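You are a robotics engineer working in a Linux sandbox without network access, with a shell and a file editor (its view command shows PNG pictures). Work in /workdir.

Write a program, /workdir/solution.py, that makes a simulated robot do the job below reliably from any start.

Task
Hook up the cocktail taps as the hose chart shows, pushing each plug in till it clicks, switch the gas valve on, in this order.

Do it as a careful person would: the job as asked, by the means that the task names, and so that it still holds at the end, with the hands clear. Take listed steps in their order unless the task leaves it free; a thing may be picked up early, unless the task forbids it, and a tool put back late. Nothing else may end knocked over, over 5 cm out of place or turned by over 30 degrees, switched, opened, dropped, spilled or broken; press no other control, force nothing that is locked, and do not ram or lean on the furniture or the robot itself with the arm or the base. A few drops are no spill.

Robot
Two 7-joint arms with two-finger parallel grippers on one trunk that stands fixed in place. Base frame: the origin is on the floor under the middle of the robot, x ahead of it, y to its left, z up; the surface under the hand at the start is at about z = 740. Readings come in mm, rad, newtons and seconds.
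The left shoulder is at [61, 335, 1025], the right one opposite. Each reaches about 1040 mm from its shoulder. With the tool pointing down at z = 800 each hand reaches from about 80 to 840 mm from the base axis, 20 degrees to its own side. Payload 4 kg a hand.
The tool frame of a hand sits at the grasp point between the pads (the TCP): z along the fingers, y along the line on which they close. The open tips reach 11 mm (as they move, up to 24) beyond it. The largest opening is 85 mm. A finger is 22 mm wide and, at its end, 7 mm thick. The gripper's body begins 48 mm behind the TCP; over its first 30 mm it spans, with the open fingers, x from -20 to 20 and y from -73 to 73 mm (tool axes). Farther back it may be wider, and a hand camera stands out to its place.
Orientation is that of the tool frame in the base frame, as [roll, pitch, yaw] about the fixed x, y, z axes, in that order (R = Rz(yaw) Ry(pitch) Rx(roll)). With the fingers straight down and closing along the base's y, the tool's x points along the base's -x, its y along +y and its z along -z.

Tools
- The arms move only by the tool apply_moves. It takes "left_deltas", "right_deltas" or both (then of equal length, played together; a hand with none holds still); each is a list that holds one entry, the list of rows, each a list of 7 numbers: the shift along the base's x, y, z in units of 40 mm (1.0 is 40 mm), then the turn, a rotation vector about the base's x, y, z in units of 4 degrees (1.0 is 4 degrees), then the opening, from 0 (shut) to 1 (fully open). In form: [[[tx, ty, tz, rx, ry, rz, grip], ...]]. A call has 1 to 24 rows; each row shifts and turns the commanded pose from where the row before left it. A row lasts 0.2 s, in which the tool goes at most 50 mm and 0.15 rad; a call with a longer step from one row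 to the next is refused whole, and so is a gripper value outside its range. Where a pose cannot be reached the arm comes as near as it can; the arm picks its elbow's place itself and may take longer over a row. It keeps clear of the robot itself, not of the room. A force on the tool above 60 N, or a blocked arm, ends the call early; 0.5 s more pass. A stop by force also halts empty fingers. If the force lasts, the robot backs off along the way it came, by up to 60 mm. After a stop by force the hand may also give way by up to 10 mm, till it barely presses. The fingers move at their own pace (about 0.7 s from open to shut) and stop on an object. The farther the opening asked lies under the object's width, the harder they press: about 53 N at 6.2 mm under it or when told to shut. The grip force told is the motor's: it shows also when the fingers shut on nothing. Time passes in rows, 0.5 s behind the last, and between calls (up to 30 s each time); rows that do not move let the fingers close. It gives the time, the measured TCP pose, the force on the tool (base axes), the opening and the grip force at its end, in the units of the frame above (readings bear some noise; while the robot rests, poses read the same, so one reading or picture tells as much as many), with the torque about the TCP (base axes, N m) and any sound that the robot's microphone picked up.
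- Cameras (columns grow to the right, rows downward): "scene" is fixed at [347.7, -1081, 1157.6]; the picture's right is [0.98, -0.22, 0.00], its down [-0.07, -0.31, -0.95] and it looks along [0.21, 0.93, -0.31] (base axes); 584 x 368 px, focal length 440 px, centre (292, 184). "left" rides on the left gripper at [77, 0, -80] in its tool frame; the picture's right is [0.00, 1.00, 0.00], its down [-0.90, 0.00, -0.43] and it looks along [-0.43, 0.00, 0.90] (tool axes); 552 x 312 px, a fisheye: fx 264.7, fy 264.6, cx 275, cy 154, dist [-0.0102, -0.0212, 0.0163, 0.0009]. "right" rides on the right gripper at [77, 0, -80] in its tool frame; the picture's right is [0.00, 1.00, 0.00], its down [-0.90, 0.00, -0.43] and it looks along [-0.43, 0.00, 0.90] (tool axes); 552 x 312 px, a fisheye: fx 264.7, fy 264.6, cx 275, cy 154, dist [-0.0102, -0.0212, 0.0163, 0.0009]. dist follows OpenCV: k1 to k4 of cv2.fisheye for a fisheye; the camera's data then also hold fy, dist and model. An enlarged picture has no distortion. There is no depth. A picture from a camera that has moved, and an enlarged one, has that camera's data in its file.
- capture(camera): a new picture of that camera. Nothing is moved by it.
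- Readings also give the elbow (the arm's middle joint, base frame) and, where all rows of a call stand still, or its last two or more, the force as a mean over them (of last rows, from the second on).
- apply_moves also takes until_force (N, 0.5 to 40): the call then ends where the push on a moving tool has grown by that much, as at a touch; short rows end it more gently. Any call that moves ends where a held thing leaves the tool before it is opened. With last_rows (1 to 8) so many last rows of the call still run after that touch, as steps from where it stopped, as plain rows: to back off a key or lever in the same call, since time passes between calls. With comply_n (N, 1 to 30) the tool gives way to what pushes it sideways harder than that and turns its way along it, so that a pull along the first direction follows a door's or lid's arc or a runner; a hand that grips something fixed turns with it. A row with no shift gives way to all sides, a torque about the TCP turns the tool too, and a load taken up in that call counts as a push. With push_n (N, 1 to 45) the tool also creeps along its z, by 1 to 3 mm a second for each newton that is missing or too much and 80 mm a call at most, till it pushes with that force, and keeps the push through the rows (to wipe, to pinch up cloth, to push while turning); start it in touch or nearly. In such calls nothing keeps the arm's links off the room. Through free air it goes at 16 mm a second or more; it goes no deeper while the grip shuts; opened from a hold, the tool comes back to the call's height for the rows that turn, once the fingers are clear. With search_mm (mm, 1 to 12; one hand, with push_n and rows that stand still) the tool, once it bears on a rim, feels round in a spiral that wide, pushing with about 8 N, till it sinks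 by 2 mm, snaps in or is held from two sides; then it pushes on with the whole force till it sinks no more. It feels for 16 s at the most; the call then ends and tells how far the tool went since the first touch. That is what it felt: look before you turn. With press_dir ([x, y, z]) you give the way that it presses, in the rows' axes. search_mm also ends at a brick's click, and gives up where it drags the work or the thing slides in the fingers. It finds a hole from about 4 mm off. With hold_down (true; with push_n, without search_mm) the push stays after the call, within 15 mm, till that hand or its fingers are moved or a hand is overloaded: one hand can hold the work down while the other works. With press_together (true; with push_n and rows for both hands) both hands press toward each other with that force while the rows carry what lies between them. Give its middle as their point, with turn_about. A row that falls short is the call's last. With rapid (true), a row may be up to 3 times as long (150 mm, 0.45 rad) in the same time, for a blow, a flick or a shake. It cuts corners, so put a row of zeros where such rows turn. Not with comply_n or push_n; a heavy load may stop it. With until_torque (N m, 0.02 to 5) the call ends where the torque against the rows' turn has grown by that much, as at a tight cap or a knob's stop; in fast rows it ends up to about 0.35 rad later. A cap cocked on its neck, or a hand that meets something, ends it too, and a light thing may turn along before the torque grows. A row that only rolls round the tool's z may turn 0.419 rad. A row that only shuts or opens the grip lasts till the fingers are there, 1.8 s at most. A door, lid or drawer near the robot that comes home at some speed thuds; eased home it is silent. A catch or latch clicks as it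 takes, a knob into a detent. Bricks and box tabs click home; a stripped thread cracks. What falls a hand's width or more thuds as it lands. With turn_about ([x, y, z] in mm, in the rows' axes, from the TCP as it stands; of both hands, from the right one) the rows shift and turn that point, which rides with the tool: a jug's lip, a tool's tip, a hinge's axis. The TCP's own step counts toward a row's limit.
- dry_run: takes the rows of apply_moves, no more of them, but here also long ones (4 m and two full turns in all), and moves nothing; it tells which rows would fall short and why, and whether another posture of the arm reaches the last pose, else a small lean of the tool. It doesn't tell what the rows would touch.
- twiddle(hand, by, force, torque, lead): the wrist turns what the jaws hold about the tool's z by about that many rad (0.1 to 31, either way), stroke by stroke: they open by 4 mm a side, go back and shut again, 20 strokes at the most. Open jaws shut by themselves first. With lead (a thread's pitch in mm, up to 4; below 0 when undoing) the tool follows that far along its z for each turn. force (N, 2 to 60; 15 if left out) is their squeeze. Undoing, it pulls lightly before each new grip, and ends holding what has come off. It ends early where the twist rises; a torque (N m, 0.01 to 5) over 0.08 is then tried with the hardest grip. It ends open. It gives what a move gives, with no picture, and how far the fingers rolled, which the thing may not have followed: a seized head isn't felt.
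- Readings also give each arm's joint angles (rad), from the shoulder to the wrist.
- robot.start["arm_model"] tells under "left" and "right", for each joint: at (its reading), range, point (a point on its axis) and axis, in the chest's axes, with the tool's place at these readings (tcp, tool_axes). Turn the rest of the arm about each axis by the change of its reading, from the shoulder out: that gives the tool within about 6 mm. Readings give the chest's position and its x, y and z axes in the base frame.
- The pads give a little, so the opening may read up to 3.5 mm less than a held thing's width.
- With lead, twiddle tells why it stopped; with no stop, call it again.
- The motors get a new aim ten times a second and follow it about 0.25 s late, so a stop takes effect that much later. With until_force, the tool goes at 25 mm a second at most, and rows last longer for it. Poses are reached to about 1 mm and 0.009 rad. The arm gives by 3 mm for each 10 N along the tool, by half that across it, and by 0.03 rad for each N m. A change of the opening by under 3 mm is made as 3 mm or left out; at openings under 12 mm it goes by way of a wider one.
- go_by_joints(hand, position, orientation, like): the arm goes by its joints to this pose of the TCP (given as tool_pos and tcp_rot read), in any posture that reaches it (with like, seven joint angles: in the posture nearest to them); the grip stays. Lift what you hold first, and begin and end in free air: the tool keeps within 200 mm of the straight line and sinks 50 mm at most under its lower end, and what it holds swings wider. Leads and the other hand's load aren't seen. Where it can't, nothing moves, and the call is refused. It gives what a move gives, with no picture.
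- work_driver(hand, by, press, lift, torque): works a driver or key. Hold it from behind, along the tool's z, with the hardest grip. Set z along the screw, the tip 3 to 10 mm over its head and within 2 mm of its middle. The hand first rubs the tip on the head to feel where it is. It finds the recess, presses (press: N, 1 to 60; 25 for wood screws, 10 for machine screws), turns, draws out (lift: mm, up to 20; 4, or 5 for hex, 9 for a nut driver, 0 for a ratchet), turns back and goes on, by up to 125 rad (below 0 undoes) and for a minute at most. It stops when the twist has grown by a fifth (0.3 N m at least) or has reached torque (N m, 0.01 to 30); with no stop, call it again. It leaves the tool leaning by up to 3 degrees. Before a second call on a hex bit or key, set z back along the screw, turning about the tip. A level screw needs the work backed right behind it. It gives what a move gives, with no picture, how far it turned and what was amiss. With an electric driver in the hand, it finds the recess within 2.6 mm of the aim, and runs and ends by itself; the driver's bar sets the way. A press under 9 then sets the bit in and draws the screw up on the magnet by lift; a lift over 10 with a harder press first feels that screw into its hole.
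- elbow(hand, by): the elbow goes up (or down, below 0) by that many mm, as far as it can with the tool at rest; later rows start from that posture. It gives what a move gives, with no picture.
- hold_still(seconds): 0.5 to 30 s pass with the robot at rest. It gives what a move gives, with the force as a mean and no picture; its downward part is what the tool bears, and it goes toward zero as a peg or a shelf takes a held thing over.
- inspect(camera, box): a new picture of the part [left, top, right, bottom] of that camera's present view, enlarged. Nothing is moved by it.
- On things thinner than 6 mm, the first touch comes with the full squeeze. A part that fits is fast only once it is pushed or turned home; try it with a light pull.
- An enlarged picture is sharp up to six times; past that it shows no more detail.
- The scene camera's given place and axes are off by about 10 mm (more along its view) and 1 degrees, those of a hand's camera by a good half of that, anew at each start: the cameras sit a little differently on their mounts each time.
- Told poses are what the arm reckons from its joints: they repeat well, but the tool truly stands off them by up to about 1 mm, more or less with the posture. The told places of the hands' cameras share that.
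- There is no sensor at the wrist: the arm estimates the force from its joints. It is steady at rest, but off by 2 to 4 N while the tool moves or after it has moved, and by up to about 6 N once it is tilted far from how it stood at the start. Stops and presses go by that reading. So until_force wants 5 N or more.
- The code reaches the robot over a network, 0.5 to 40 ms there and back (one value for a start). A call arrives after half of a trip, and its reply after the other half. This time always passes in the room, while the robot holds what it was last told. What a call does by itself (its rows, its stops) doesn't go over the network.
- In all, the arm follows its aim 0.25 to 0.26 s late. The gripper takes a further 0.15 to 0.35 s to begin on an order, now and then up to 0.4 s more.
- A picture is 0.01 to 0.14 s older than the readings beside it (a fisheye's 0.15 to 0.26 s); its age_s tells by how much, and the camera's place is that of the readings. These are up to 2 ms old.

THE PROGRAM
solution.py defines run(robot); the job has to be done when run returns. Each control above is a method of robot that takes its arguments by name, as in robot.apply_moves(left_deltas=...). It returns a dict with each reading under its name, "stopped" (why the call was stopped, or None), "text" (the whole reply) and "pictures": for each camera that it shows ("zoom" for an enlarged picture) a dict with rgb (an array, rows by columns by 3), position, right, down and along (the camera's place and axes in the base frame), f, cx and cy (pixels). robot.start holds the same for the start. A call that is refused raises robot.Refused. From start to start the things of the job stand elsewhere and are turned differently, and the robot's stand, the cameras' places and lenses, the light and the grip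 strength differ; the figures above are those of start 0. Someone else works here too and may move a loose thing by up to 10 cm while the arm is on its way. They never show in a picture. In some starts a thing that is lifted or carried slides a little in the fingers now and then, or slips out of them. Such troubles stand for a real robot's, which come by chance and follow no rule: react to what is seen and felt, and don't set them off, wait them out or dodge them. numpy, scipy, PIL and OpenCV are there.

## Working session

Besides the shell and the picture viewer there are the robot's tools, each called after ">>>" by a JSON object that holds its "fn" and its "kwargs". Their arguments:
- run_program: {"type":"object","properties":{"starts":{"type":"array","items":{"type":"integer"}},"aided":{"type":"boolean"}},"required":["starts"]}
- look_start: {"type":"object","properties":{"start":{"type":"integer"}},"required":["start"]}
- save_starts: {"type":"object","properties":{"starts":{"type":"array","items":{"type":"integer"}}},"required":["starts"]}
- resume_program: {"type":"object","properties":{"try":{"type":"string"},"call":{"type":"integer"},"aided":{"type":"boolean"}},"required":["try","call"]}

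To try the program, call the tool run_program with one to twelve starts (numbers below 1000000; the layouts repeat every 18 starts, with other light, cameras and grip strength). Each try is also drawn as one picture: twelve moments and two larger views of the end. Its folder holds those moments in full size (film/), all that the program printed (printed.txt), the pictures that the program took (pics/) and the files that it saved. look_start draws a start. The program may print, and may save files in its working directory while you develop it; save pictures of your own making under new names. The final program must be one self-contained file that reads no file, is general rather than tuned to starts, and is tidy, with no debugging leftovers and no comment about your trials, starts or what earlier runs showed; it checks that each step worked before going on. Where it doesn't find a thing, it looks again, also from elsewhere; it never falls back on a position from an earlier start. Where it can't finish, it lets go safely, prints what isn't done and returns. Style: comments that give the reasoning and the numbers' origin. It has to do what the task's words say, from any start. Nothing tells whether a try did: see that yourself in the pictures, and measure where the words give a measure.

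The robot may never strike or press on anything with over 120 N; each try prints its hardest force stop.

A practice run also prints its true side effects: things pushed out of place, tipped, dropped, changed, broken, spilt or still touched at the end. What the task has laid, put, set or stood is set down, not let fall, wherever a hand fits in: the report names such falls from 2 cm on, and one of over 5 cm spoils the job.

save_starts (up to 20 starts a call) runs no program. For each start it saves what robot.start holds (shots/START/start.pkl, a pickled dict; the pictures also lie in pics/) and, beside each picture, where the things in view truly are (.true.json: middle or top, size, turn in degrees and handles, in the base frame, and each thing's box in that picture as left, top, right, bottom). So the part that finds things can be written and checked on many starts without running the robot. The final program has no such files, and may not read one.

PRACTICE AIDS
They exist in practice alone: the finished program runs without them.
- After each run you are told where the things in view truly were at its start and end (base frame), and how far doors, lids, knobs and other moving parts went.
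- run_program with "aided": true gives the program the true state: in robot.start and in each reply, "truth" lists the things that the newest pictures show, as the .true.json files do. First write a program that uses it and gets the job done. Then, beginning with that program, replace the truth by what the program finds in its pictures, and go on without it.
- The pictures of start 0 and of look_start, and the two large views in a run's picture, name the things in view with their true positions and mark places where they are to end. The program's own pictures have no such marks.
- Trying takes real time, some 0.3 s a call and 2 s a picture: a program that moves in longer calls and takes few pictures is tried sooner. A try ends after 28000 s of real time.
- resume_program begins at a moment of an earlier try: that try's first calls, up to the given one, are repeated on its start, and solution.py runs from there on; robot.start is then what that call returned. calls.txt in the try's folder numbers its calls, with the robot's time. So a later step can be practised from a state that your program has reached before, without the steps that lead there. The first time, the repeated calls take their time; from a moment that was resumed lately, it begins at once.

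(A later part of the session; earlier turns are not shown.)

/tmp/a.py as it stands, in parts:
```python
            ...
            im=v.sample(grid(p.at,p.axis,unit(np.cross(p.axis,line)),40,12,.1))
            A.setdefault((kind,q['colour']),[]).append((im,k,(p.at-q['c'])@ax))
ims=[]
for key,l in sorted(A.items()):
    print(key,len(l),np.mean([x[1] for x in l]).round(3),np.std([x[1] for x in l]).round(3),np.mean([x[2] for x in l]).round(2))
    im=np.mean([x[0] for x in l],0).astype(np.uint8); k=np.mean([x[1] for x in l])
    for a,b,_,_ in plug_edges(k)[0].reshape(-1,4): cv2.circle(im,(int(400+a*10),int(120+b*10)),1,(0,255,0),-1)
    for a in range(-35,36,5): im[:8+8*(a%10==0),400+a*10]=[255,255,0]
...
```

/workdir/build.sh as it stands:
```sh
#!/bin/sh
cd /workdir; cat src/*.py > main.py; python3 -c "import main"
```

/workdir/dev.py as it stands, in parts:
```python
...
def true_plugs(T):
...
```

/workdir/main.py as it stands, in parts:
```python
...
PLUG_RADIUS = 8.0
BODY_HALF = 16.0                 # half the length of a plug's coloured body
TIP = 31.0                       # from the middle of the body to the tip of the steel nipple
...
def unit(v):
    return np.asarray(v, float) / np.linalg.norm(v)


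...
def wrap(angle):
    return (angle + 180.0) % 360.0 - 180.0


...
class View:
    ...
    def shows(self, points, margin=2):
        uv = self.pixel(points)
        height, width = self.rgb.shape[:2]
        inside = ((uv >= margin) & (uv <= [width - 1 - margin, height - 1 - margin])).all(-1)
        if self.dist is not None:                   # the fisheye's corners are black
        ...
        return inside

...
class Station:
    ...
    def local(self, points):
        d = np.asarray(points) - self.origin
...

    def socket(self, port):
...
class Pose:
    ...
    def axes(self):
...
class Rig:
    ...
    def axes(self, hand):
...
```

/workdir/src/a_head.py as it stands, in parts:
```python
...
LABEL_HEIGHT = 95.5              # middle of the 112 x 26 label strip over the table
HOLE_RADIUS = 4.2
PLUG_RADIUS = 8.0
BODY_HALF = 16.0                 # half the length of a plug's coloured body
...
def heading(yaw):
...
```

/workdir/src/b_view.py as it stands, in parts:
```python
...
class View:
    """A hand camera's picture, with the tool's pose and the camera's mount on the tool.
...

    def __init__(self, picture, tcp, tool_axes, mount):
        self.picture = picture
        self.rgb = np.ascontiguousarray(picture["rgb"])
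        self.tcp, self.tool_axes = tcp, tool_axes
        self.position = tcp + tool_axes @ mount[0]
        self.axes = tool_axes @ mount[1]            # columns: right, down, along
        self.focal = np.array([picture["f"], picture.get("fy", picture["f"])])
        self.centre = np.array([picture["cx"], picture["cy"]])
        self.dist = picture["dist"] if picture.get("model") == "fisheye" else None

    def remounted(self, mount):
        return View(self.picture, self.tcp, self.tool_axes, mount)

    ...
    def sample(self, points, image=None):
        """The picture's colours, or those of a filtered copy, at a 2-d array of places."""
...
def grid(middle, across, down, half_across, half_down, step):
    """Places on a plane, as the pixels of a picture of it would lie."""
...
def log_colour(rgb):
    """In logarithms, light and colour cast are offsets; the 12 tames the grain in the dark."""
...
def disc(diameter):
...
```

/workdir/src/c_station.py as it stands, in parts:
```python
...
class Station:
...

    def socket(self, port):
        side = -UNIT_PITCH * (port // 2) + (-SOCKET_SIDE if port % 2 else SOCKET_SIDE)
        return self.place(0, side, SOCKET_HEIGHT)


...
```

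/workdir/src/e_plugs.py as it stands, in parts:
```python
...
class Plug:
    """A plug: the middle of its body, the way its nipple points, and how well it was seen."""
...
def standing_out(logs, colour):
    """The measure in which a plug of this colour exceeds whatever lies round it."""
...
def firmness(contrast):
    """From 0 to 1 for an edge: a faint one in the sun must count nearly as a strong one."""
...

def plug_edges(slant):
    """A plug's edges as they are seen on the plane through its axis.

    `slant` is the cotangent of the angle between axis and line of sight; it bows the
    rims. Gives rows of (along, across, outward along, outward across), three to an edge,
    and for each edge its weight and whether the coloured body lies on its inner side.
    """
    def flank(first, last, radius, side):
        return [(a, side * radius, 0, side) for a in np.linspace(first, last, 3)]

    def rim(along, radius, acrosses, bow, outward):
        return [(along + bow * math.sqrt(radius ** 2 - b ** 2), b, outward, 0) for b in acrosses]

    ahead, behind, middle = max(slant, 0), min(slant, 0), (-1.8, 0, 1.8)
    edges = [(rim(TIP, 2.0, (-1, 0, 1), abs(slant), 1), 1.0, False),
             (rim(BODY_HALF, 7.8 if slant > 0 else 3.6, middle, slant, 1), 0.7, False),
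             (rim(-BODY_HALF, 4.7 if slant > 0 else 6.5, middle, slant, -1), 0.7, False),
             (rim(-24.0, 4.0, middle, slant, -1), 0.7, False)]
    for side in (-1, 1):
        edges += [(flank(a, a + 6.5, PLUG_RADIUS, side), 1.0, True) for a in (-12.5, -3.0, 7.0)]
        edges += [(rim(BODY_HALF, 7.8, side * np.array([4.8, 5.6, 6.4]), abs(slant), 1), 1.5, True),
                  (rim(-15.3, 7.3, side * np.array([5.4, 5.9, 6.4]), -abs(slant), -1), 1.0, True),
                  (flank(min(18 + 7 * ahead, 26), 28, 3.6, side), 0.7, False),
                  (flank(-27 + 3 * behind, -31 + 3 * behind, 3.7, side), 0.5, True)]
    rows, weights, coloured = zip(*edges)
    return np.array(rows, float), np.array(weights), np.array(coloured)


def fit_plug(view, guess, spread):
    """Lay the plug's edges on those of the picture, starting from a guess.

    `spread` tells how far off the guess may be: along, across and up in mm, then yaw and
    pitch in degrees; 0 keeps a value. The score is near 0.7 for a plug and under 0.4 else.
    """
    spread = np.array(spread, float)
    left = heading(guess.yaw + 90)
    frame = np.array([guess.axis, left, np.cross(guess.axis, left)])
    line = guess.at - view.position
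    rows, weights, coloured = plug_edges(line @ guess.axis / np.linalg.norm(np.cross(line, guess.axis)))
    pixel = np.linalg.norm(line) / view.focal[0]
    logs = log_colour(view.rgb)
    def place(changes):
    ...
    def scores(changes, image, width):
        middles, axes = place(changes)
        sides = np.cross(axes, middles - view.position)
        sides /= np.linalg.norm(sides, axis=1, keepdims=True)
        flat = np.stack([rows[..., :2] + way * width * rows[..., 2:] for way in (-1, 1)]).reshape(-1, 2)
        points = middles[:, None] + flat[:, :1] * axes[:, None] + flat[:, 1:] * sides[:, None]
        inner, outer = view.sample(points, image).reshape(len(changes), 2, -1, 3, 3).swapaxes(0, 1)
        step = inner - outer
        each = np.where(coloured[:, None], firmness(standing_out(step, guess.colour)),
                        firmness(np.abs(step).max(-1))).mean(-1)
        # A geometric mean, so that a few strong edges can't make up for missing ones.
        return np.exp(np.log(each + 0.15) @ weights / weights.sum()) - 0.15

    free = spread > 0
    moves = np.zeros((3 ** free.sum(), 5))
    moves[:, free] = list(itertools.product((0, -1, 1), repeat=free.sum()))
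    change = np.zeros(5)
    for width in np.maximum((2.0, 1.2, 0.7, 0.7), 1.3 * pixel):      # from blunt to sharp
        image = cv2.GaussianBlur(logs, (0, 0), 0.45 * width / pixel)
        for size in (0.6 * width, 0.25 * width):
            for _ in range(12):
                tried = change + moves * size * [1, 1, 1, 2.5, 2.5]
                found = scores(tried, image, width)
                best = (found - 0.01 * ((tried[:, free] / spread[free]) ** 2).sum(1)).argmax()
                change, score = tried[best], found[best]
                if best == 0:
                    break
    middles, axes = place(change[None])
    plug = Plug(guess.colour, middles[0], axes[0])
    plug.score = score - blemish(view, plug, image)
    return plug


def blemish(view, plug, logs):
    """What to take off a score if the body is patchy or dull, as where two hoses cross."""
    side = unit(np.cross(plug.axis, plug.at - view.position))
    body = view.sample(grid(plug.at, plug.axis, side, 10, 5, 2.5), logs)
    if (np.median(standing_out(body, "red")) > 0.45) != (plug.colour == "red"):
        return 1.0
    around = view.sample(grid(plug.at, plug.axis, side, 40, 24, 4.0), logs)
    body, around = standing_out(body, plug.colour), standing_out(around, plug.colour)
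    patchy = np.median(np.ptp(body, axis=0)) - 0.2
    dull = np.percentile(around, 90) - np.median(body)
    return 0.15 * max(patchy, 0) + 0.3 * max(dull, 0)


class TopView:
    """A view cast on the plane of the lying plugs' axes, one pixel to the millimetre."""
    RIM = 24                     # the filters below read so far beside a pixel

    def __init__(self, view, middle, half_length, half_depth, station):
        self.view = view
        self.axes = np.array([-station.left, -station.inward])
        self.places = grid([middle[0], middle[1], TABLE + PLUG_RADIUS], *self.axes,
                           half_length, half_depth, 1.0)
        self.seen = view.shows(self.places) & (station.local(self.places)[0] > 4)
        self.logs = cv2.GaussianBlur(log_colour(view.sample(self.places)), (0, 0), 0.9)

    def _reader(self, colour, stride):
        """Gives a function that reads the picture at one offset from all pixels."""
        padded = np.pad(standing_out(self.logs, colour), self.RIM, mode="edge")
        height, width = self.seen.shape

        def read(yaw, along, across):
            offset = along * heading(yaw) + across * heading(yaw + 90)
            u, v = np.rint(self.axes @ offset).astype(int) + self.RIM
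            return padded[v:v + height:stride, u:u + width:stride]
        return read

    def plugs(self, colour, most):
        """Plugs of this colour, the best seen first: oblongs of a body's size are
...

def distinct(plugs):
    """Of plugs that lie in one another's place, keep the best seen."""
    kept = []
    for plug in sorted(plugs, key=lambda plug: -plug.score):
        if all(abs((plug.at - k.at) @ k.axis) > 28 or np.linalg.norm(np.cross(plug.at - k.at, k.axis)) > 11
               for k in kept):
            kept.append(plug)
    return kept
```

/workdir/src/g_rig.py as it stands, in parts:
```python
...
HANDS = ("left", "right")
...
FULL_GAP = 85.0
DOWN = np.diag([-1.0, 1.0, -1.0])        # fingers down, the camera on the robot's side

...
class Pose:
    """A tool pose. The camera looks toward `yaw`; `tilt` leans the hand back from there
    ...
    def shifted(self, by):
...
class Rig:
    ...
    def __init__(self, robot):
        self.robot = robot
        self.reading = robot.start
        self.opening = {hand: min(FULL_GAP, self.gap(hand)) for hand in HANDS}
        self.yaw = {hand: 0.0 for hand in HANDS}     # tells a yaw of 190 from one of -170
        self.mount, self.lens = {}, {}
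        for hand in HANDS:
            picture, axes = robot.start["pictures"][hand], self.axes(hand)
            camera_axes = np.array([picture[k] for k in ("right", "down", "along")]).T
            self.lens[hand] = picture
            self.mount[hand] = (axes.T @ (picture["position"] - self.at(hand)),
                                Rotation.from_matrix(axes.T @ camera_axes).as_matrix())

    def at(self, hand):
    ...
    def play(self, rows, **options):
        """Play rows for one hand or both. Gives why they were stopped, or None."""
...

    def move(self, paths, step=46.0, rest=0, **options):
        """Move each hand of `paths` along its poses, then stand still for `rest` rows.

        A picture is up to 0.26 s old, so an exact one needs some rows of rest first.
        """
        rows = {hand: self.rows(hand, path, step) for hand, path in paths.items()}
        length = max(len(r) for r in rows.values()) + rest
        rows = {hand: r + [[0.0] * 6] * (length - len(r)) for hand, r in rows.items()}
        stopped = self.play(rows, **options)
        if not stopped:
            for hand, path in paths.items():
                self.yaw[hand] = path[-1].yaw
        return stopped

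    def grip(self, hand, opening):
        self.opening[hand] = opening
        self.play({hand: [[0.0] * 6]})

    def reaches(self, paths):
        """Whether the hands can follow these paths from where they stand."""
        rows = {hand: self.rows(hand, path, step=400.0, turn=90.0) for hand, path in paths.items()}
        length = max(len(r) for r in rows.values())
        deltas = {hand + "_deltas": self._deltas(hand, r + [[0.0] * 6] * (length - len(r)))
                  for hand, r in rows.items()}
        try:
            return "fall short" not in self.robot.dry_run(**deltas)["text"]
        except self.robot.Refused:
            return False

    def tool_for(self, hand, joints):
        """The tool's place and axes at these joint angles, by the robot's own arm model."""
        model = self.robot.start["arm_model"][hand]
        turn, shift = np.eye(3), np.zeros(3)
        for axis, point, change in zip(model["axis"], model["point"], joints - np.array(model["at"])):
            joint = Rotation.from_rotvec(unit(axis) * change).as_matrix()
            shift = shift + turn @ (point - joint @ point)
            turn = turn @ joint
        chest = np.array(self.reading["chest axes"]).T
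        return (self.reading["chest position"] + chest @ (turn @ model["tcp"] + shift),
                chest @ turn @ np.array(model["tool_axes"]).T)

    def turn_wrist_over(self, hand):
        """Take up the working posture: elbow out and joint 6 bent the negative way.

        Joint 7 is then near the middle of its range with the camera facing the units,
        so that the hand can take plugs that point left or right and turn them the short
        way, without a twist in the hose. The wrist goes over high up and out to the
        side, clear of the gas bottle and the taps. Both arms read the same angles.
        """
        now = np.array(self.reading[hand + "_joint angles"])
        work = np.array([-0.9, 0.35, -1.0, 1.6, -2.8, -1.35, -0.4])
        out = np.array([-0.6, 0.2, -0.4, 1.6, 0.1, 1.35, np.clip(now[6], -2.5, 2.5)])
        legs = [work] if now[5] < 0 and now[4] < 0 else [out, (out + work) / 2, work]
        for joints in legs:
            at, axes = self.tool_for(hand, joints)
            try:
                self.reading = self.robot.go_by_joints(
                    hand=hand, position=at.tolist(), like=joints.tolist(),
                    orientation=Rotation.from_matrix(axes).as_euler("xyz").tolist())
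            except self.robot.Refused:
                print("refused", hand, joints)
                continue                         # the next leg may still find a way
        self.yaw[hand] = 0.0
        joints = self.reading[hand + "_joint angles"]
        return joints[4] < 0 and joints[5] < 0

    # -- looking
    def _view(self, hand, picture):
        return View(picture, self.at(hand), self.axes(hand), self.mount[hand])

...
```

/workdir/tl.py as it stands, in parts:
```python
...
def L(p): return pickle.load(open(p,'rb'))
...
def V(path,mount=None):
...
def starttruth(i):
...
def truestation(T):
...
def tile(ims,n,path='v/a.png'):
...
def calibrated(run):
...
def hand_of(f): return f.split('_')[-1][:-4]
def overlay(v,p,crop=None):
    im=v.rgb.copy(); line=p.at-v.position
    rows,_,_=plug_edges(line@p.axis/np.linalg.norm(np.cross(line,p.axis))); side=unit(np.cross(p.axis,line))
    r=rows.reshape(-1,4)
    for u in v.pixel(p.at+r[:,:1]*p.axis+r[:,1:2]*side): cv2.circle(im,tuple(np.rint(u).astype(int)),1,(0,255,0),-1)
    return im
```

View /workdir/v/a.png

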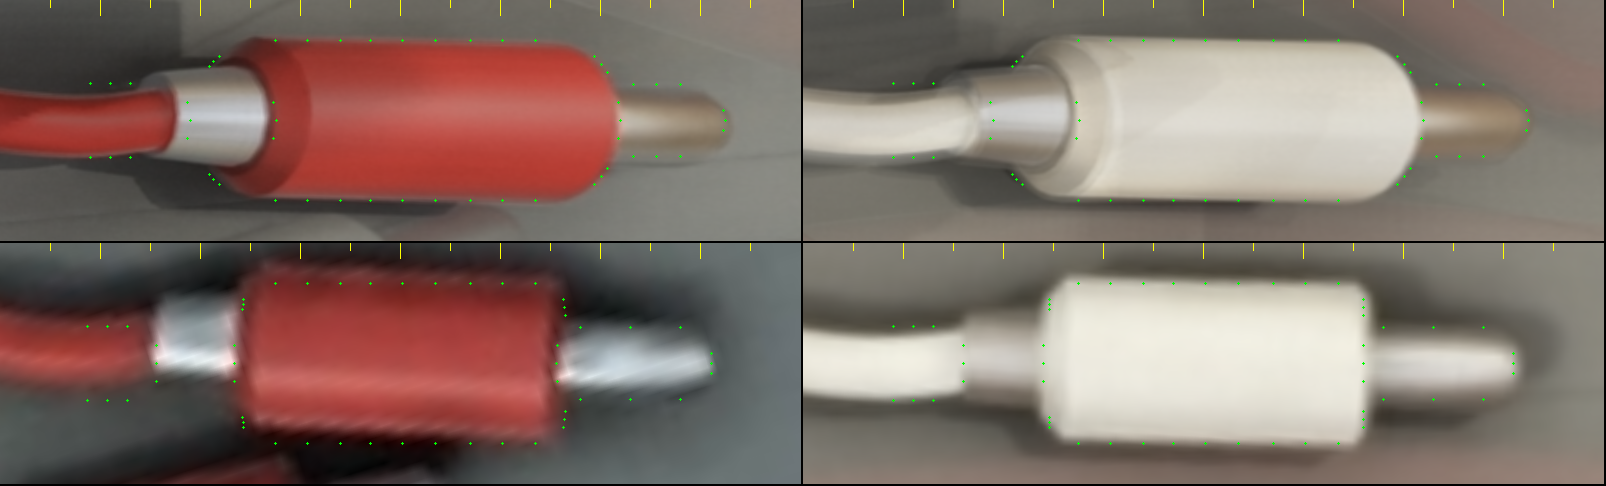

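```bash
cd /workdir && python3 - <<'E'
s=open('/workdir/src/e_plugs.py').read()
a=s.index("def plug_edges"); b=s.index("def fit_plug")
s=s[:a]+'''def plug_edges(slant):
    """Points on a plug's visible edges, three to an edge, from its profile in close-ups.

    `slant` is the cotangent of the angle between the axis and the line of sight. The
    rows are (along, across, toward the camera, outward along, outward across). Each edge
    comes with its weight and whether the plug's colour lies on its inner side.
    """
    stretch = math.hypot(1, slant)               # lengths along the axis look shorter by this
    far = 1 if slant > 0 else -1                 # the half of a rim that makes the front outline

    def flank(first, last, radius, side):
        return [(a, side * radius, 0, 0, side) for a in np.linspace(first, last, 3)]

    def rim(along, radius, acrosses, half, outward):
        return [(along, b, half * math.sqrt(radius ** 2 - b ** 2), outward * stretch, 0.5 * b / radius)
                for b in acrosses]

    middle = (-1.8, 0, 1.8)
    edges = [(rim(TIP, 2.0, (-1, 0, 1), far, 1), 1.0, False),
             (rim(15.3, 7.6 if slant > 0 else 3.5, middle, 1, 1), 1.0, False),
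             (rim(-BODY_HALF, 5.2, middle, 1, -1), 1.0, False),          # body to ferrule
             (rim(-24.0, 3.3, middle, 1, -1), 1.0, False)]               # ferrule to hose
    for side in (-1, 1):
        edges += [(flank(a, a + 6.5, PLUG_RADIUS, side), 1.0, True) for a in (-12.0, -2.5, 7.0)]
        edges += [(rim(15.3, 7.7, side * np.array([4.8, 5.6, 6.4]), far, 1), 1.5, True),
                  (rim(-14.5, 7.6, side * np.array([5.9, 6.4, 6.9]), -far, -1), 1.0, True),
                  (flank(min(18 + 8 * max(slant, 0), 27), 28.5, 3.5, side), 0.7, False),
                  (flank(-21, -23.5, 4.5, side), 0.3, False)]
    rows, weights, coloured = zip(*edges)
    return np.array(rows, float), np.array(weights), np.array(coloured)


'''+s[b:]
s=s.replace('''        flat = np.stack([rows[..., :2] + way * width * rows[..., 2:] for way in (-1, 1)]).reshape(-1, 2)
        points = middles[:, None] + flat[:, :1] * axes[:, None] + flat[:, 1:] * sides[:, None]
''','''        outward = np.pad(rows[..., 3:], ((0, 0), (0, 0), (0, 1)))
        own = np.stack([rows[..., :3] + way * width * outward for way in (-1, 1)]).reshape(-1, 3)
        points = middles[:, None] + own @ np.stack([axes, sides, np.cross(axes, sides)], 1)
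''')
s=s.replace("np.maximum((2.0, 1.2, 0.7, 0.7), 1.3 * pixel)","np.maximum((2.0, 1.2, 0.7, 0.5), 1.3 * pixel)")
open('/workdir/src/e_plugs.py','w').write(s)
s=open('/workdir/tl.py').read()
s=s.replace("r=rows.reshape(-1,4)","r=rows.reshape(-1,5)").replace("p.at+r[:,:1]*p.axis+r[:,1:2]*side","p.at+r[:,:3]@np.array([p.axis,side,np.cross(p.axis,side)])")
open('/workdir/tl.py','w').write(s)
s=open('/tmp/a.py').read()
s=s.replace("    for a,b,_,_ in plug_edges(k)[0].reshape(-1,4): cv2.circle(im,(int(400+a*10),int(120+b*10)),1,(0,255,0),-1)","    D=100 if key[0]=='hover' else 450\n    for a,b,h,_,_ in plug_edges(k)[0].reshape(-1,5): cv2.circle(im,(int(400.5+(a+(k*D+a)*h/(D-h))*10),int(120.5+b*D/(D-h)*10)),1,(0,255,0),-1)")
s=s.replace("(p.at-q['c'])@ax))","(p.at-q['c'])@ax,wrap(p.yaw-q['yaw']),p.score))").replace("np.mean([x[2] for x in l]).round(2)","np.mean([x[2:] for x in l],0).round(2)")
open('/tmp/a.py','w').write(s)
E
./build.sh; ./py /tmp/a.py
```

```text
('hover', 'red') 6 0.767 0.033 [-2.58 -0.2   0.75]
('hover', 'white') 14 0.766 0.043 [-2.5  -0.11  0.71]
('top', 'red') 1 -0.09 0.0 [-4.2  -2.1   0.77]
('top', 'white') 7 0.008 0.088 [-3.41 -0.58  0.8 ]
```

View /workdir/v/a.png

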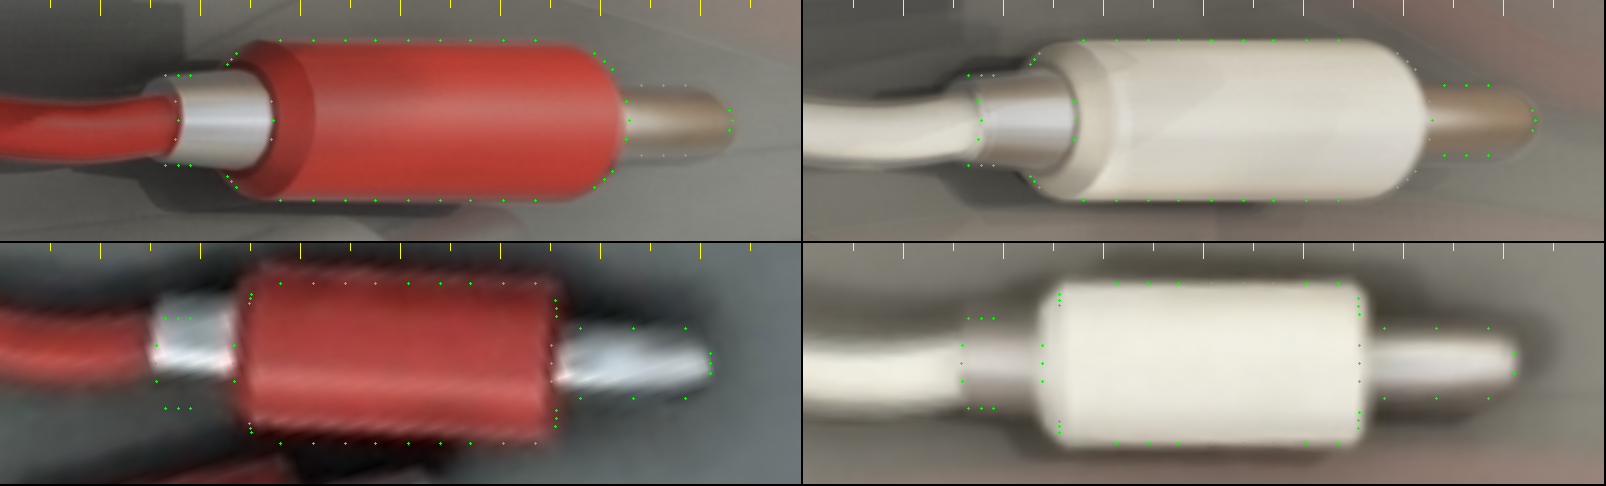

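```bash
cd /workdir && sed -i 's/rim(15.3, 7.6 if slant > 0 else 3.5/rim(15.1, 7.5 if slant > 0 else 3.3/; s/rim(15.3, 7.7/rim(15.3, 7.6/; s/28.5, 3.5, side/28.5, 3.3, side/; s/rim(-24.0, 3.3/rim(-23.7, 3.3/' src/e_plugs.py && ./build.sh && cat > /tmp/b.py <<'E'
from tl import *
T,st,m=calibrated('runs/008_start3')
for k in range(5):
    v=V(f'runs/006_start3/held{k}.pkl',m['left'])
    ax=v.tool_axes@np.array([-np.cos(np.radians(15)),0,np.sin(np.radians(15))])
    for z in (14,20):
        p=fit_plug(v,Plug('red',v.tcp+v.tool_axes@[0,0,z],ax),(5,1.5,4,2,8))
        print(k,((p.at-v.tcp)@v.tool_axes).round(1),round(p.yaw,1),round(p.pitch,1),round(p.score,2),'tip-socket',(p.at+TIP*p.axis-st.socket(0)).round(1))
good=[];bad=[]
for s in (0,3,4,5,9,10,12,16):
    T,st,m=calibrated(f'runs/008_start{s}'); P=true_plugs(T)
    for f,side in zip(sorted(glob.glob(f'runs/008_start{s}/v*survey*')),(80,-240,-460,-780)):
        v=V(f,m[hand_of(f)]); tv=TopView(v,st.place(185,side,0),190,185,st); found=tv.plugs('red',6)+tv.plugs('white',10)
        inside=[p for p in P if abs(st.local(p['c'])[1]-side)<165 and v.shows(p['c'],45)]
        for p in found:
            q=min((q for q in P if q['colour']==p.colour),key=lambda q:np.linalg.norm(q['c']-p.at)); d=np.linalg.norm((p.at+3*p.axis-q['c'])[:2])
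            if d<12:
                if any(i is q for i in inside): good.append((p.score,d,abs(wrap(p.yaw-q['yaw']) if q['yaw'] else 0)))
                inside=[i for i in inside if i is not q]
            else: bad.append(p.score)
        if inside: print(s,f[-20:-15],'MISS',*[(p['colour'],p['c']) for p in inside])
good=np.array(good); print(len(good),np.sort(good[:,0]).round(2)[:20],np.percentile(good,[50,90,100],axis=0).round(2),np.sort(bad)[::-1][:20].round(2))
E
./py /tmp/b.py
```

```text
0 [ 0.1 -0.2 15.9] 91.4 -0.5 0.6 tip-socket [-142.5   93.7  -45. ]
0 [-4.1  0.4 21.4] 92.1 2.2 0.57 tip-socket [-143.6   99.1  -47.8]
1 [ 0.8 -0.5 17.2] 0.6 -2.1 0.69 tip-socket [-53.5   1.   -5.3]
1 [-0.7 -0.4 19.1] 0.8 -1.3 0.69 tip-socket [-51.6   1.2  -6.3]
2 [-0.3 -0.6 18.5] -0.3 0.4 0.7 tip-socket [-11.8  -1.   -5. ]
2 [-1.9 -0.4 20.5] -0.5 1.4 0.71 tip-socket [-9.7 -0.9 -6. ]
3 [ 0.3 -0.5 17.8] -0.2 -0.2 0.74 tip-socket [-0.1 -1.2 -5. ]
3 [-0.8 -0.5 19.3] -0.2 0.4 0.75 tip-socket [ 1.3 -1.1 -5.8]
4 [ 2.3 -0.4 15.4] 1.4 -5.8 0.66 tip-socket [15.2 -0.3  1.2]
4 [ 0.6 -0.3 19.2] 1.5 3.1 0.78 tip-socket [17.3  0.   2.4]
71 [0.61 0.68 0.68 0.7  0.71 0.72 0.72 0.73 0.73 0.73 0.73 0.73 0.74 0.75 0.75 0.75 0.76 0.76 0.76 0.76] [[  0.8    1.33   0.55]
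 [  0.83   2.3    2.36]
 [  0.86   7.45 175.  ]] [0.63 0.6  0.58 0.58 0.55 0.54 0.53 0.52 0.51 0.51 0.51 0.51 0.51 0.5  0.5  0.49 0.47 0.47 0.47 0.45]
```

```bash
cd /workdir && python3 - <<'E'
s=open('/workdir/src/e_plugs.py').read()
s=s.replace('''    change = np.zeros(5)
''','''    moves *= [1, 1, 1, 2.5, 5]
    if free[2]:                                  # the picture changes least along the line of sight
        moves[:, :3] = moves[:, :3] @ np.array([[1, 0, 0], [0, 1, 0], 4 * frame @ unit(line)])
    change = np.zeros(5)
''').replace("tried = change + moves * size * [1, 1, 1, 2.5, 2.5]","tried = change + moves * size")
open('/workdir/src/e_plugs.py','w').write(s)
E
./build.sh; ./py /tmp/b.py | head -10; cat > /tmp/a.py <<'E'
from tl import *
for i in range(18):
    T=starttruth(i); st=truestation(T); H=[]
    for t in T:
        if 'hose' in t['name']:
            e=sorted([np.round(st.local(c)).astype(int).tolist() for c in t['corners'][:2]],key=lambda c:-c[1]); H.append((e[0][0]+e[1][0],t['name'][0],e))
    print(i,st.origin[:2].round(),*[f"{c}{e[0]}{e[1]}".replace(' ','') for _,c,e in sorted(H)])
E
./py /tmp/a.py
```

```text
0 [ 0.3 -0.2 15.7] 91.4 -0.5 0.6 tip-socket [-142.5   93.5  -44.8]
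0 [-4.8  0.4 22.3] 92.5 2.7 0.58 tip-socket [-143.8  100.   -48.1]
1 [ 0.8 -0.6 17.3] 0.8 -2.0 0.69 tip-socket [-53.5   1.1  -5.3]
1 [-0.6 -0.5 19.2] 0.8 -1.1 0.69 tip-socket [-51.6   1.2  -6.3]
2 [-0.7 -0.5 19. ] -0.3 0.8 0.7 tip-socket [-11.3  -0.9  -5.2]
2 [-1.8 -0.4 20.4] -0.5 1.4 0.71 tip-socket [-9.8 -0.9 -5.9]
3 [ 0.1 -0.5 18. ] -0.2 -0.1 0.75 tip-socket [ 0.1 -1.2 -5.1]
3 [-1.  -0.5 19.4] -0.2 0.3 0.75 tip-socket [ 1.5 -1.1 -6. ]
4 [ 1.4 -0.3 18.2] 1.5 2.6 0.78 tip-socket [16.5  0.   3. ]
4 [ 0.5 -0.3 19.3] 1.5 3.0 0.78 tip-socket [17.4  0.1  2.3]
0 [620. 190.] w[140,-45][40,-539] r[166,37][114,-465] w[178,-203][168,-704] r[228,-6][134,-499] w[262,-91][256,-595]
1 [620. 240.] r[78,-110][46,-613] w[162,-142][154,-645] r[186,-67][178,-572] w[202,-445][202,-445] w[292,-504][292,-504]
2 [720. 190.] r[34,-148][52,-652] w[116,-526][116,-526] w[240,-242][130,-733] r[206,-550][206,-550] w[250,-631][250,-631]
3 [620. 240.] r[76,-658][76,-658] r[140,71][62,-426] w[126,-561][126,-561] w[210,-241][164,-741] w[280,-475][280,-475]
4 [670. 240.] w[32,38][44,-454] r[180,-79][62,-560] r[186,-212][96,-707] w[198,-107][150,-609] w[248,-41][258,-544]
5 [520. 190.] r[46,77][68,-427] r[168,-187][84,-683] w[206,-160][122,-648] w[282,-615][282,-615] w[282,-489][282,-489]
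6 [570. 340.] w[40,-78][48,-582] r[172,76][78,-420] r[182,-152][146,-653] w[222,-231][224,-735] w[274,-545][274,-545]
7 [570. 290.] r[58,92][46,-412] r[176,-154][80,-648] w[224,-39][148,-537] w[234,-170][172,-670] w[280,-40][272,-544]
8 [620. 340.] r[74,-527][74,-527] r[104,65][108,-439] w[150,-89][142,-593] w[218,-115][216,-619] w[288,-540][288,-540]
9 [570. 340.] r[88,-135][38,-636] w[116,28][134,-475] r[174,-181][84,-676] w[242,-228][216,-729] w[276,-544][276,-544]
10 [620. 190.] r[74,-507][74,-507] w[134,-547][134,-547] r[214,-66][188,-569] w[244,-170][240,-674] w[272,-53][288,-557]
11 [520. 240.] w[32,-84][26,-588] r[94,-544][94,-544] r[172,-53][184,-557] w[230,-113][232,-617] w[286,-602][286,-602]
12 [570. 190.] w[118,-37][48,-536] r[112,-704][112,-704] r[172,-455][172,-455] w[280,-196][216,-695] w[282,-617][282,-617]
13 [670. 290.] r[112,34][22,-459] w[162,-41][68,-531] w[156,-715][156,-715] r[186,-135][168,-639] w[266,-195][242,-698]
14 [570. 190.] w[150,43][56,-452] r[190,-40][74,-530] r[260,-208][144,-686] w[216,-126][210,-630] w[260,-23][274,-527]
15 [520. 290.] r[44,-86][48,-590] w[138,6][154,-498] r[236,-35][136,-526] w[214,-722][214,-722] w[290,-101][276,-605]
16 [570. 290.] w[82,62][28,-436] r[74,-624][74,-624] r[146,-124][126,-626] w[208,-13][184,-517] w[240,-199][212,-702]
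17 [670. 240.] r[72,-612][72,-612] w[128,-11][64,-512] r[192,-116][184,-620] w[224,-142][228,-646] w[260,-65][266,-569]
```

```bash
cd /workdir && python3 - <<'E'
s=open('/workdir/src/e_plugs.py').read()
a=s.index("    def _reader(self, colour, stride):"); b=s.index("def distinct")
s=s[:a]+'''    def _cells(self, points):
        uv = np.rint((np.asarray(points) - self.places[0, 0]) @ self.axes.T).astype(int)
        inside = np.clip(uv, 0, np.array(self.seen.shape[::-1]) - 1)
        return (inside[..., 1], inside[..., 0]), (inside == uv).all(-1)

    def covers(self, points):
        cells, inside = self._cells(points)
        return inside & self.seen[cells]

    def taken(self, points):
        """Whether a hose or plug is seen at these places."""
        return self.covers(points) & self.clutter[self._cells(points)[0]]

    def _clutter(self):
        # White things are both narrow and lighter than most of what lies round them;
        # a patch of sun is only the latter, a strip of table between shadows the former.
        green = self.logs[..., 1].copy()
        narrow = cv2.morphologyEx(green, cv2.MORPH_TOPHAT, disc(23))
        lighter = green - cv2.medianBlur((green * 44).astype(np.uint8), 61) / 44
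        peak = cv2.dilate(lighter, disc(9))
        white = (narrow > 0.1) & (lighter > np.maximum(0.1, 0.5 * peak))
        red = standing_out(self.logs, "red")
        mask = (white | (red - np.median(red) > 0.45)).astype(np.uint8)
        return cv2.morphologyEx(mask, cv2.MORPH_OPEN, disc(3)) > 0

    def plugs(self, colour, most):
        """Plugs of this colour, the best seen first: oblongs of a body's size are
        sought in all places and directions, and the `most` best are then fitted."""
        rim, (height, width) = 24, self.seen.shape
        padded = np.pad(standing_out(self.logs, colour), rim, mode="edge")

        def read(yaw, along, across):
            u, v = np.rint(self.axes @ (along * heading(yaw) + across * heading(yaw + 90))).astype(int)
            return padded[rim + v:rim + v + height:2, rim + u:rim + u + width:2]

        yaws, oblong = np.arange(0.0, 180.0, 7.5), []
        for yaw in yaws:
            total = 0
            for i, j in itertools.product((-1, 1), repeat=2):
                flank = sum(read(yaw, a * i, 5.5 * j) - read(yaw, a * i, 10.5 * j) for a in (3, 11)) / 2
                corner = read(yaw, 11 * i, 5.5 * j) - read(yaw, 21 * i, 6.5 * j)
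                total = total + np.log(firmness(flank) + 0.1) + np.log(firmness(corner) + 0.1)
            oblong.append(np.exp(total / 8) - 0.1)
        best, yaw_at = np.max(oblong, 0) * self.seen[::2, ::2], yaws[np.argmax(oblong, 0)]
        places, found = self.places[::2, ::2], []
        for _ in range(most):
            at = np.unravel_index(best.argmax(), best.shape)
            if best[at] < 0.2:
                break
            best[np.linalg.norm(places - places[at], axis=-1) < 13] = 0
            found.append(fit_lying(self.view, Plug(colour, places[at], heading(yaw_at[at]))))
        return distinct(found)


'''+s[b:]
s=s.replace('''    RIM = 24                     # the filters below read so far beside a pixel
''','')
s=s.replace('''        self.seen = view.shows(self.places) & (station.local(self.places)[0] > 4)
        self.logs = cv2.GaussianBlur(log_colour(view.sample(self.places)), (0, 0), 0.9)
''','''        self.seen = view.shows(self.places, 8) & station.on_counter(self.places, -10)
        self.logs = cv2.GaussianBlur(log_colour(view.sample(self.places)), (0, 0), 0.9)
        self.clutter = self._clutter()
''')
s=s.replace('''    plug = Plug(guess.colour, middles[0], axes[0])
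    plug.score = score - blemish(view, plug, image)
    return plug


def blemish(view, plug, logs):
    """What to take off a score if the body is patchy or dull, as where two hoses cross."""
    side = unit(np.cross(plug.axis, plug.at - view.position))
    body = view.sample(grid(plug.at, plug.axis, side, 10, 5, 2.5), logs)
    if (np.median(standing_out(body, "red")) > 0.45) != (plug.colour == "red"):
        return 1.0
    around = view.sample(grid(plug.at, plug.axis, side, 40, 24, 4.0), logs)
    body, around = standing_out(body, plug.colour), standing_out(around, plug.colour)
    patchy = np.median(np.ptp(body, axis=0)) - 0.2
    dull = np.percentile(around, 90) - np.median(body)
    return 0.15 * max(patchy, 0) + 0.3 * max(dull, 0)
''','''    return Plug(guess.colour, middles[0], axes[0], score)


def fit_lying(view, guess):
    """Fit a plug on the table either way round. Two hoses that cross have much the same
    outline, so the score is marked down if the body is patchy or duller than its hose."""
    plug = max((fit_plug(view, Plug(guess.colour, guess.at, way * guess.axis), (4, 3, 0, 8, 0))
                for way in (-1, 1)), key=lambda fit: fit.score)
    side = unit(np.cross(plug.axis, plug.at - view.position))
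    body = log_colour(view.sample(grid(plug.at, plug.axis, side, 10, 5, 2.5)))
    around = log_colour(view.sample(grid(plug.at, plug.axis, side, 40, 24, 4.0)))
    if (np.median(standing_out(body, "red")) > 0.45) != (plug.colour == "red"):
        plug.score = 0.0
    body, around = standing_out(body, plug.colour), standing_out(around, plug.colour)
    patchy = np.median(np.ptp(body, axis=0)) - 0.25
    dull = np.percentile(around, 90) - np.median(body)
    plug.score -= 0.15 * max(patchy, 0) + 0.3 * max(dull, 0)
    return plug
''')
s=s.replace("The score is near 0.7 for a plug and under 0.4 else.","The score is about 0.75 for a clear plug.")
open('/workdir/src/e_plugs.py','w').write(s)

s=open('/workdir/src/c_station.py').read()
s=s.replace('''    def socket(self, port):
''','''    def on_counter(self, points, margin):
        """Whether places lie on the free counter, `margin` inside its three edges."""
        out, side = self.local(points)
        return ((out > 8) & (out < COUNTER_DEPTH - margin)
                & (side < COUNTER_ENDS[0] - margin) & (side > COUNTER_ENDS[1] + margin))

    def socket(self, port):
''')
open('/workdir/src/c_station.py','w').write(s)
s=open('/workdir/src/a_head.py').read()
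s=s.replace('''HOLE_RADIUS = 4.2
''','''FRONT = (124.0, 114.0)           # width and height of a unit's front
COUNTER_DEPTH = 350.0            # from the fronts to the counter's near edge
COUNTER_ENDS = (250.0, -1010.0)  # its ends, to the left of the middle of GAS
HOLE_RADIUS = 4.2
''')
open('/workdir/src/a_head.py','w').write(s)

s=open('/workdir/src/b_view.py').read()
s=s.replace('''    def __init__(self, picture, tcp, tool_axes, mount):
        self.picture = picture
''','''    def __init__(self, picture, tcp, tool_axes, mount, hand=None):
        self.picture, self.hand = picture, hand
''').replace("View(self.picture, self.tcp, self.tool_axes, mount)","View(self.picture, self.tcp, self.tool_axes, mount, self.hand)")
open('/workdir/src/b_view.py','w').write(s)
E
./build.sh; ./py /tmp/b.py | tail -3; cat > /tmp/a.py <<'E'
from tl import *
ims=[]
for s in (3,5,9,16):
    T,st,m=calibrated(f'runs/008_start{s}')
    for f,side in list(zip(sorted(glob.glob(f'runs/008_start{s}/v*survey*')),(80,-240,-460,-780))):
        v=V(f,m[hand_of(f)]); tv=TopView(v,st.place(185,side,0),190,185,st)
        im=v.sample(tv.places)*.7; im[tv.clutter&tv.seen]=[0,255,0]; ims.append(im[::3,::3].repeat(2,0).repeat(2,1))
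tile(ims,4)
E
./py /tmp/a.py
```

```text
71 [0.61 0.68 0.68 0.68 0.71 0.72 0.73 0.73 0.73 0.73 0.73 0.74 0.74 0.75 0.75 0.75 0.76 0.76 0.76 0.76] [[0.8  1.31 0.55]
 [0.83 2.29 2.36]
 [0.87 3.52 6.52]] [0.63 0.6  0.58 0.57 0.55 0.53 0.52 0.51 0.51 0.51 0.51 0.51 0.5  0.49 0.48 0.47 0.47 0.47 0.47 0.45]
```

View /workdir/v/a.png

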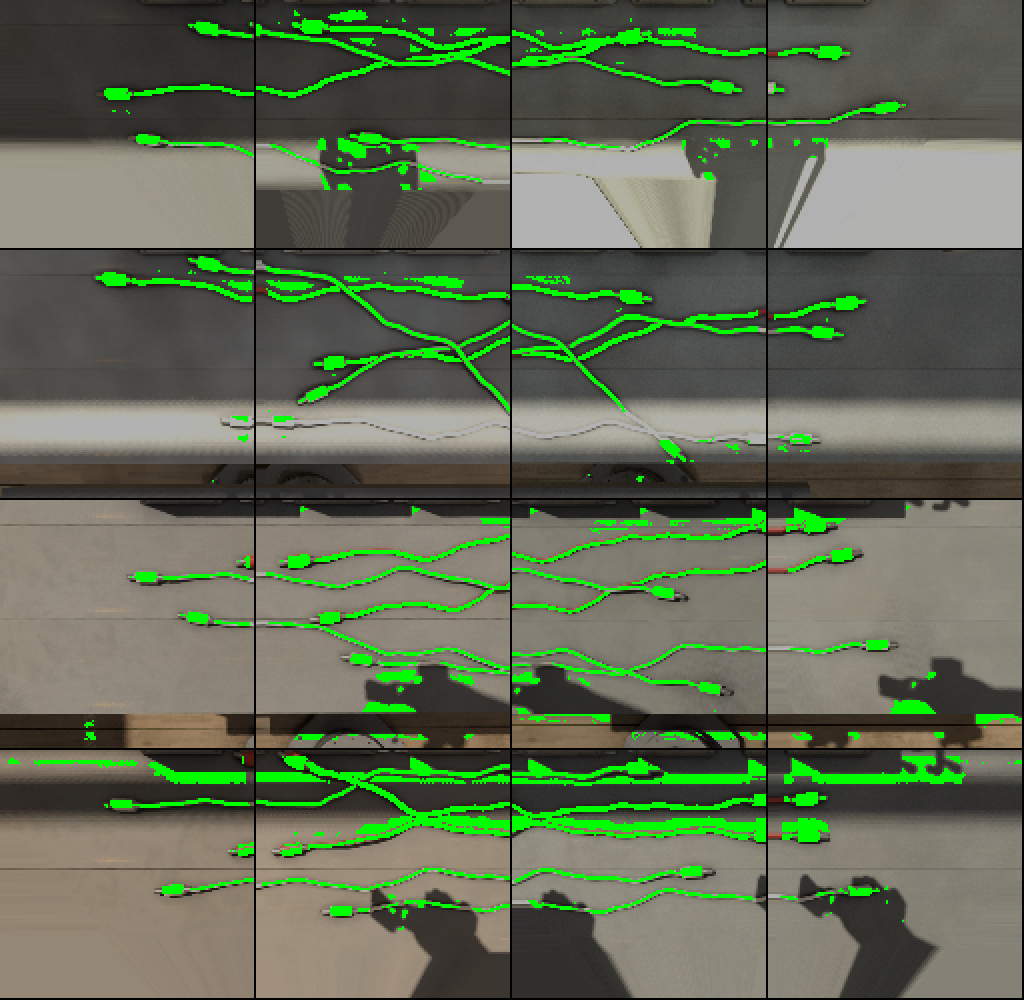

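```bash
cd /workdir && python3 - <<'E'
s=open('/workdir/src/e_plugs.py').read()
a=s.index("        # White things are both narrow"); b=s.index("        red = standing_out(self.logs, \"red\")")
s=s[:a]+'''        # Hoses are both narrow and lighter than most of what lies round them; a patch of
        # sun is only the latter, a strip of table between two shadows only the former.
        light = self.logs[..., 0].copy()
        narrow = cv2.morphologyEx(light, cv2.MORPH_TOPHAT, disc(15))
        lighter = light - cv2.medianBlur((light * 44 + 0.5).astype(np.uint8), 61) / 44
        peak = cv2.dilate(narrow, disc(7))
        burnt_out = light > log_colour(245)
        white = (narrow > np.maximum(0.14, 0.5 * peak)) & ((lighter > 0.14) | burnt_out)
        white |= burnt_out & (narrow > 0.06)
'''+s[b:]
open('/workdir/src/e_plugs.py','w').write(s)

s=open('/workdir/src/g_rig.py').read()
s=s.replace('''                print("refused", hand, joints)
''','')
s=s.replace("return View(picture, self.at(hand), self.axes(hand), self.mount[hand])","return View(picture, self.at(hand), self.axes(hand), self.mount[hand], hand)")
a=s.index("    def move(self, paths"); b=s.index("    def tool_for")
s=s[:a]+'''    def move(self, paths, step=46.0, rest=0, **options):
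        """Move each hand of `paths` along its poses, then stand still for `rest` rows.

        Tells whether they got there. A picture is up to 0.26 s old, so an exact one
        needs some rows of rest first.
        """
        rows = {hand: self.rows(hand, path, step) for hand, path in paths.items()}
        length = max(len(r) for r in rows.values()) + rest
        rows = {hand: r + [[0.0] * 6] * (length - len(r)) for hand, r in rows.items()}
        return not self.play(rows, **options) and all(
            np.linalg.norm(self.at(hand) - path[-1].at) < 8
            and np.abs(self.pose(hand).angles - path[-1].angles).max() < 3
            for hand, path in paths.items())

    def grip(self, hand, opening):
        self.opening[hand] = opening
        self.play({hand: [[0.0] * 6]})

    # -- reach and posture

    def wrist_distance(self, hand, pose):
        return np.linalg.norm(pose.at - HAND_LENGTH * pose.axes[:, 2] - self.shoulder[hand])

    def reaches(self, hand, pose, margin=0.0):
        return REACH[0] + margin < self.wrist_distance(hand, pose) < REACH[1] - margin

    def detour(self, hand, path, away):
        """The path, bent toward `away` wherever the wrist would come too near the shoulder."""
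        bent, last = [], self.pose(hand)
        for goal in path:
            count = math.ceil(np.linalg.norm(goal.at - last.at) / 45)
            for share in np.arange(1, count) / max(count, 1):
                pose = Pose(last.at + share * (goal.at - last.at),
                            *(last.angles + share * (goal.angles - last.angles)))
                if self.wrist_distance(hand, pose) < REACH[0]:
                    while self.wrist_distance(hand, pose) < REACH[0] + 10:
                        pose = pose.shifted(5 * away)
                    bent.append(pose)
            bent.append(goal)
            last = goal
        return bent

    def well_poised(self, hand):
        """Whether the arm is still in the working posture, away from its joints' ends."""
        joints = self.reading[hand + "_joint angles"]
        return joints[1] > 0 and -2.3 < joints[2] < 0.3 and joints[4] < 0 and joints[5] < 0

'''+s[b:]
s=s.replace('''        self.yaw[hand] = 0.0
        joints = self.reading[hand + "_joint angles"]
        return joints[4] < 0 and joints[5] < 0
''','''        self.yaw[hand] = 0.0
        return self.well_poised(hand)
''')
s=s.replace('''        self.mount, self.lens = {}, {}
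''','''        self.mount, self.lens, self.shoulder = {}, {}, {}
        chest = np.array(self.reading["chest axes"]).T
''').replace('''            self.lens[hand] = picture
''','''            self.lens[hand] = picture
            self.shoulder[hand] = (self.reading["chest position"]
                                   + chest @ robot.start["arm_model"][hand]["point"][1])
''')
s=s.replace('''DOWN = np.diag''','''HAND_LENGTH = 309.0                      # from the wrist to the grasp point, by the arm model
REACH = (280.0, 705.0)                   # of the wrist from the shoulder, by the elbow's range
DOWN = np.diag''')
open('/workdir/src/g_rig.py','w').write(s)
E
./build.sh; ./py /tmp/a.py; ./py -c "
from tl import *
s=L('shots/0/start.pkl'); m=s['arm_model']
for h in HANDS: print(np.round(m[h]['point']).tolist(),m[h]['range'],m[h]['tcp'])"
```

```text
[[60.0, 330.0, -128.0], [61.0, 335.0, 0.0], [136.0, 322.0, 196.0], [206.0, 298.0, 393.0], [366.0, 164.0, 385.0], [449.0, 99.0, 380.0], [449.0, 98.0, 212.0]] [[-3.05433, 3.05433], [-2.19911, 2.19911], [-3.05433, 3.05433], [0.03491, 2.53073], [-3.05433, 3.05433], [-2.04204, 2.04204], [-3.05433, 3.05433]] [449.1, 98.4, 70.4]
[[60.0, -330.0, -128.0], [62.0, -335.0, 0.0], [175.0, -288.0, 172.0], [288.0, -232.0, 340.0], [451.0, -363.0, 335.0], [532.0, -431.0, 334.0], [532.0, -431.0, 167.0]] [[-3.05433, 3.05433], [-2.19911, 2.19911], [-3.05433, 3.05433], [0.03491, 2.53073], [-3.05433, 3.05433], [-2.04204, 2.04204], [-3.05433, 3.05433]] [532.4, -430.8, 25.0]
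```

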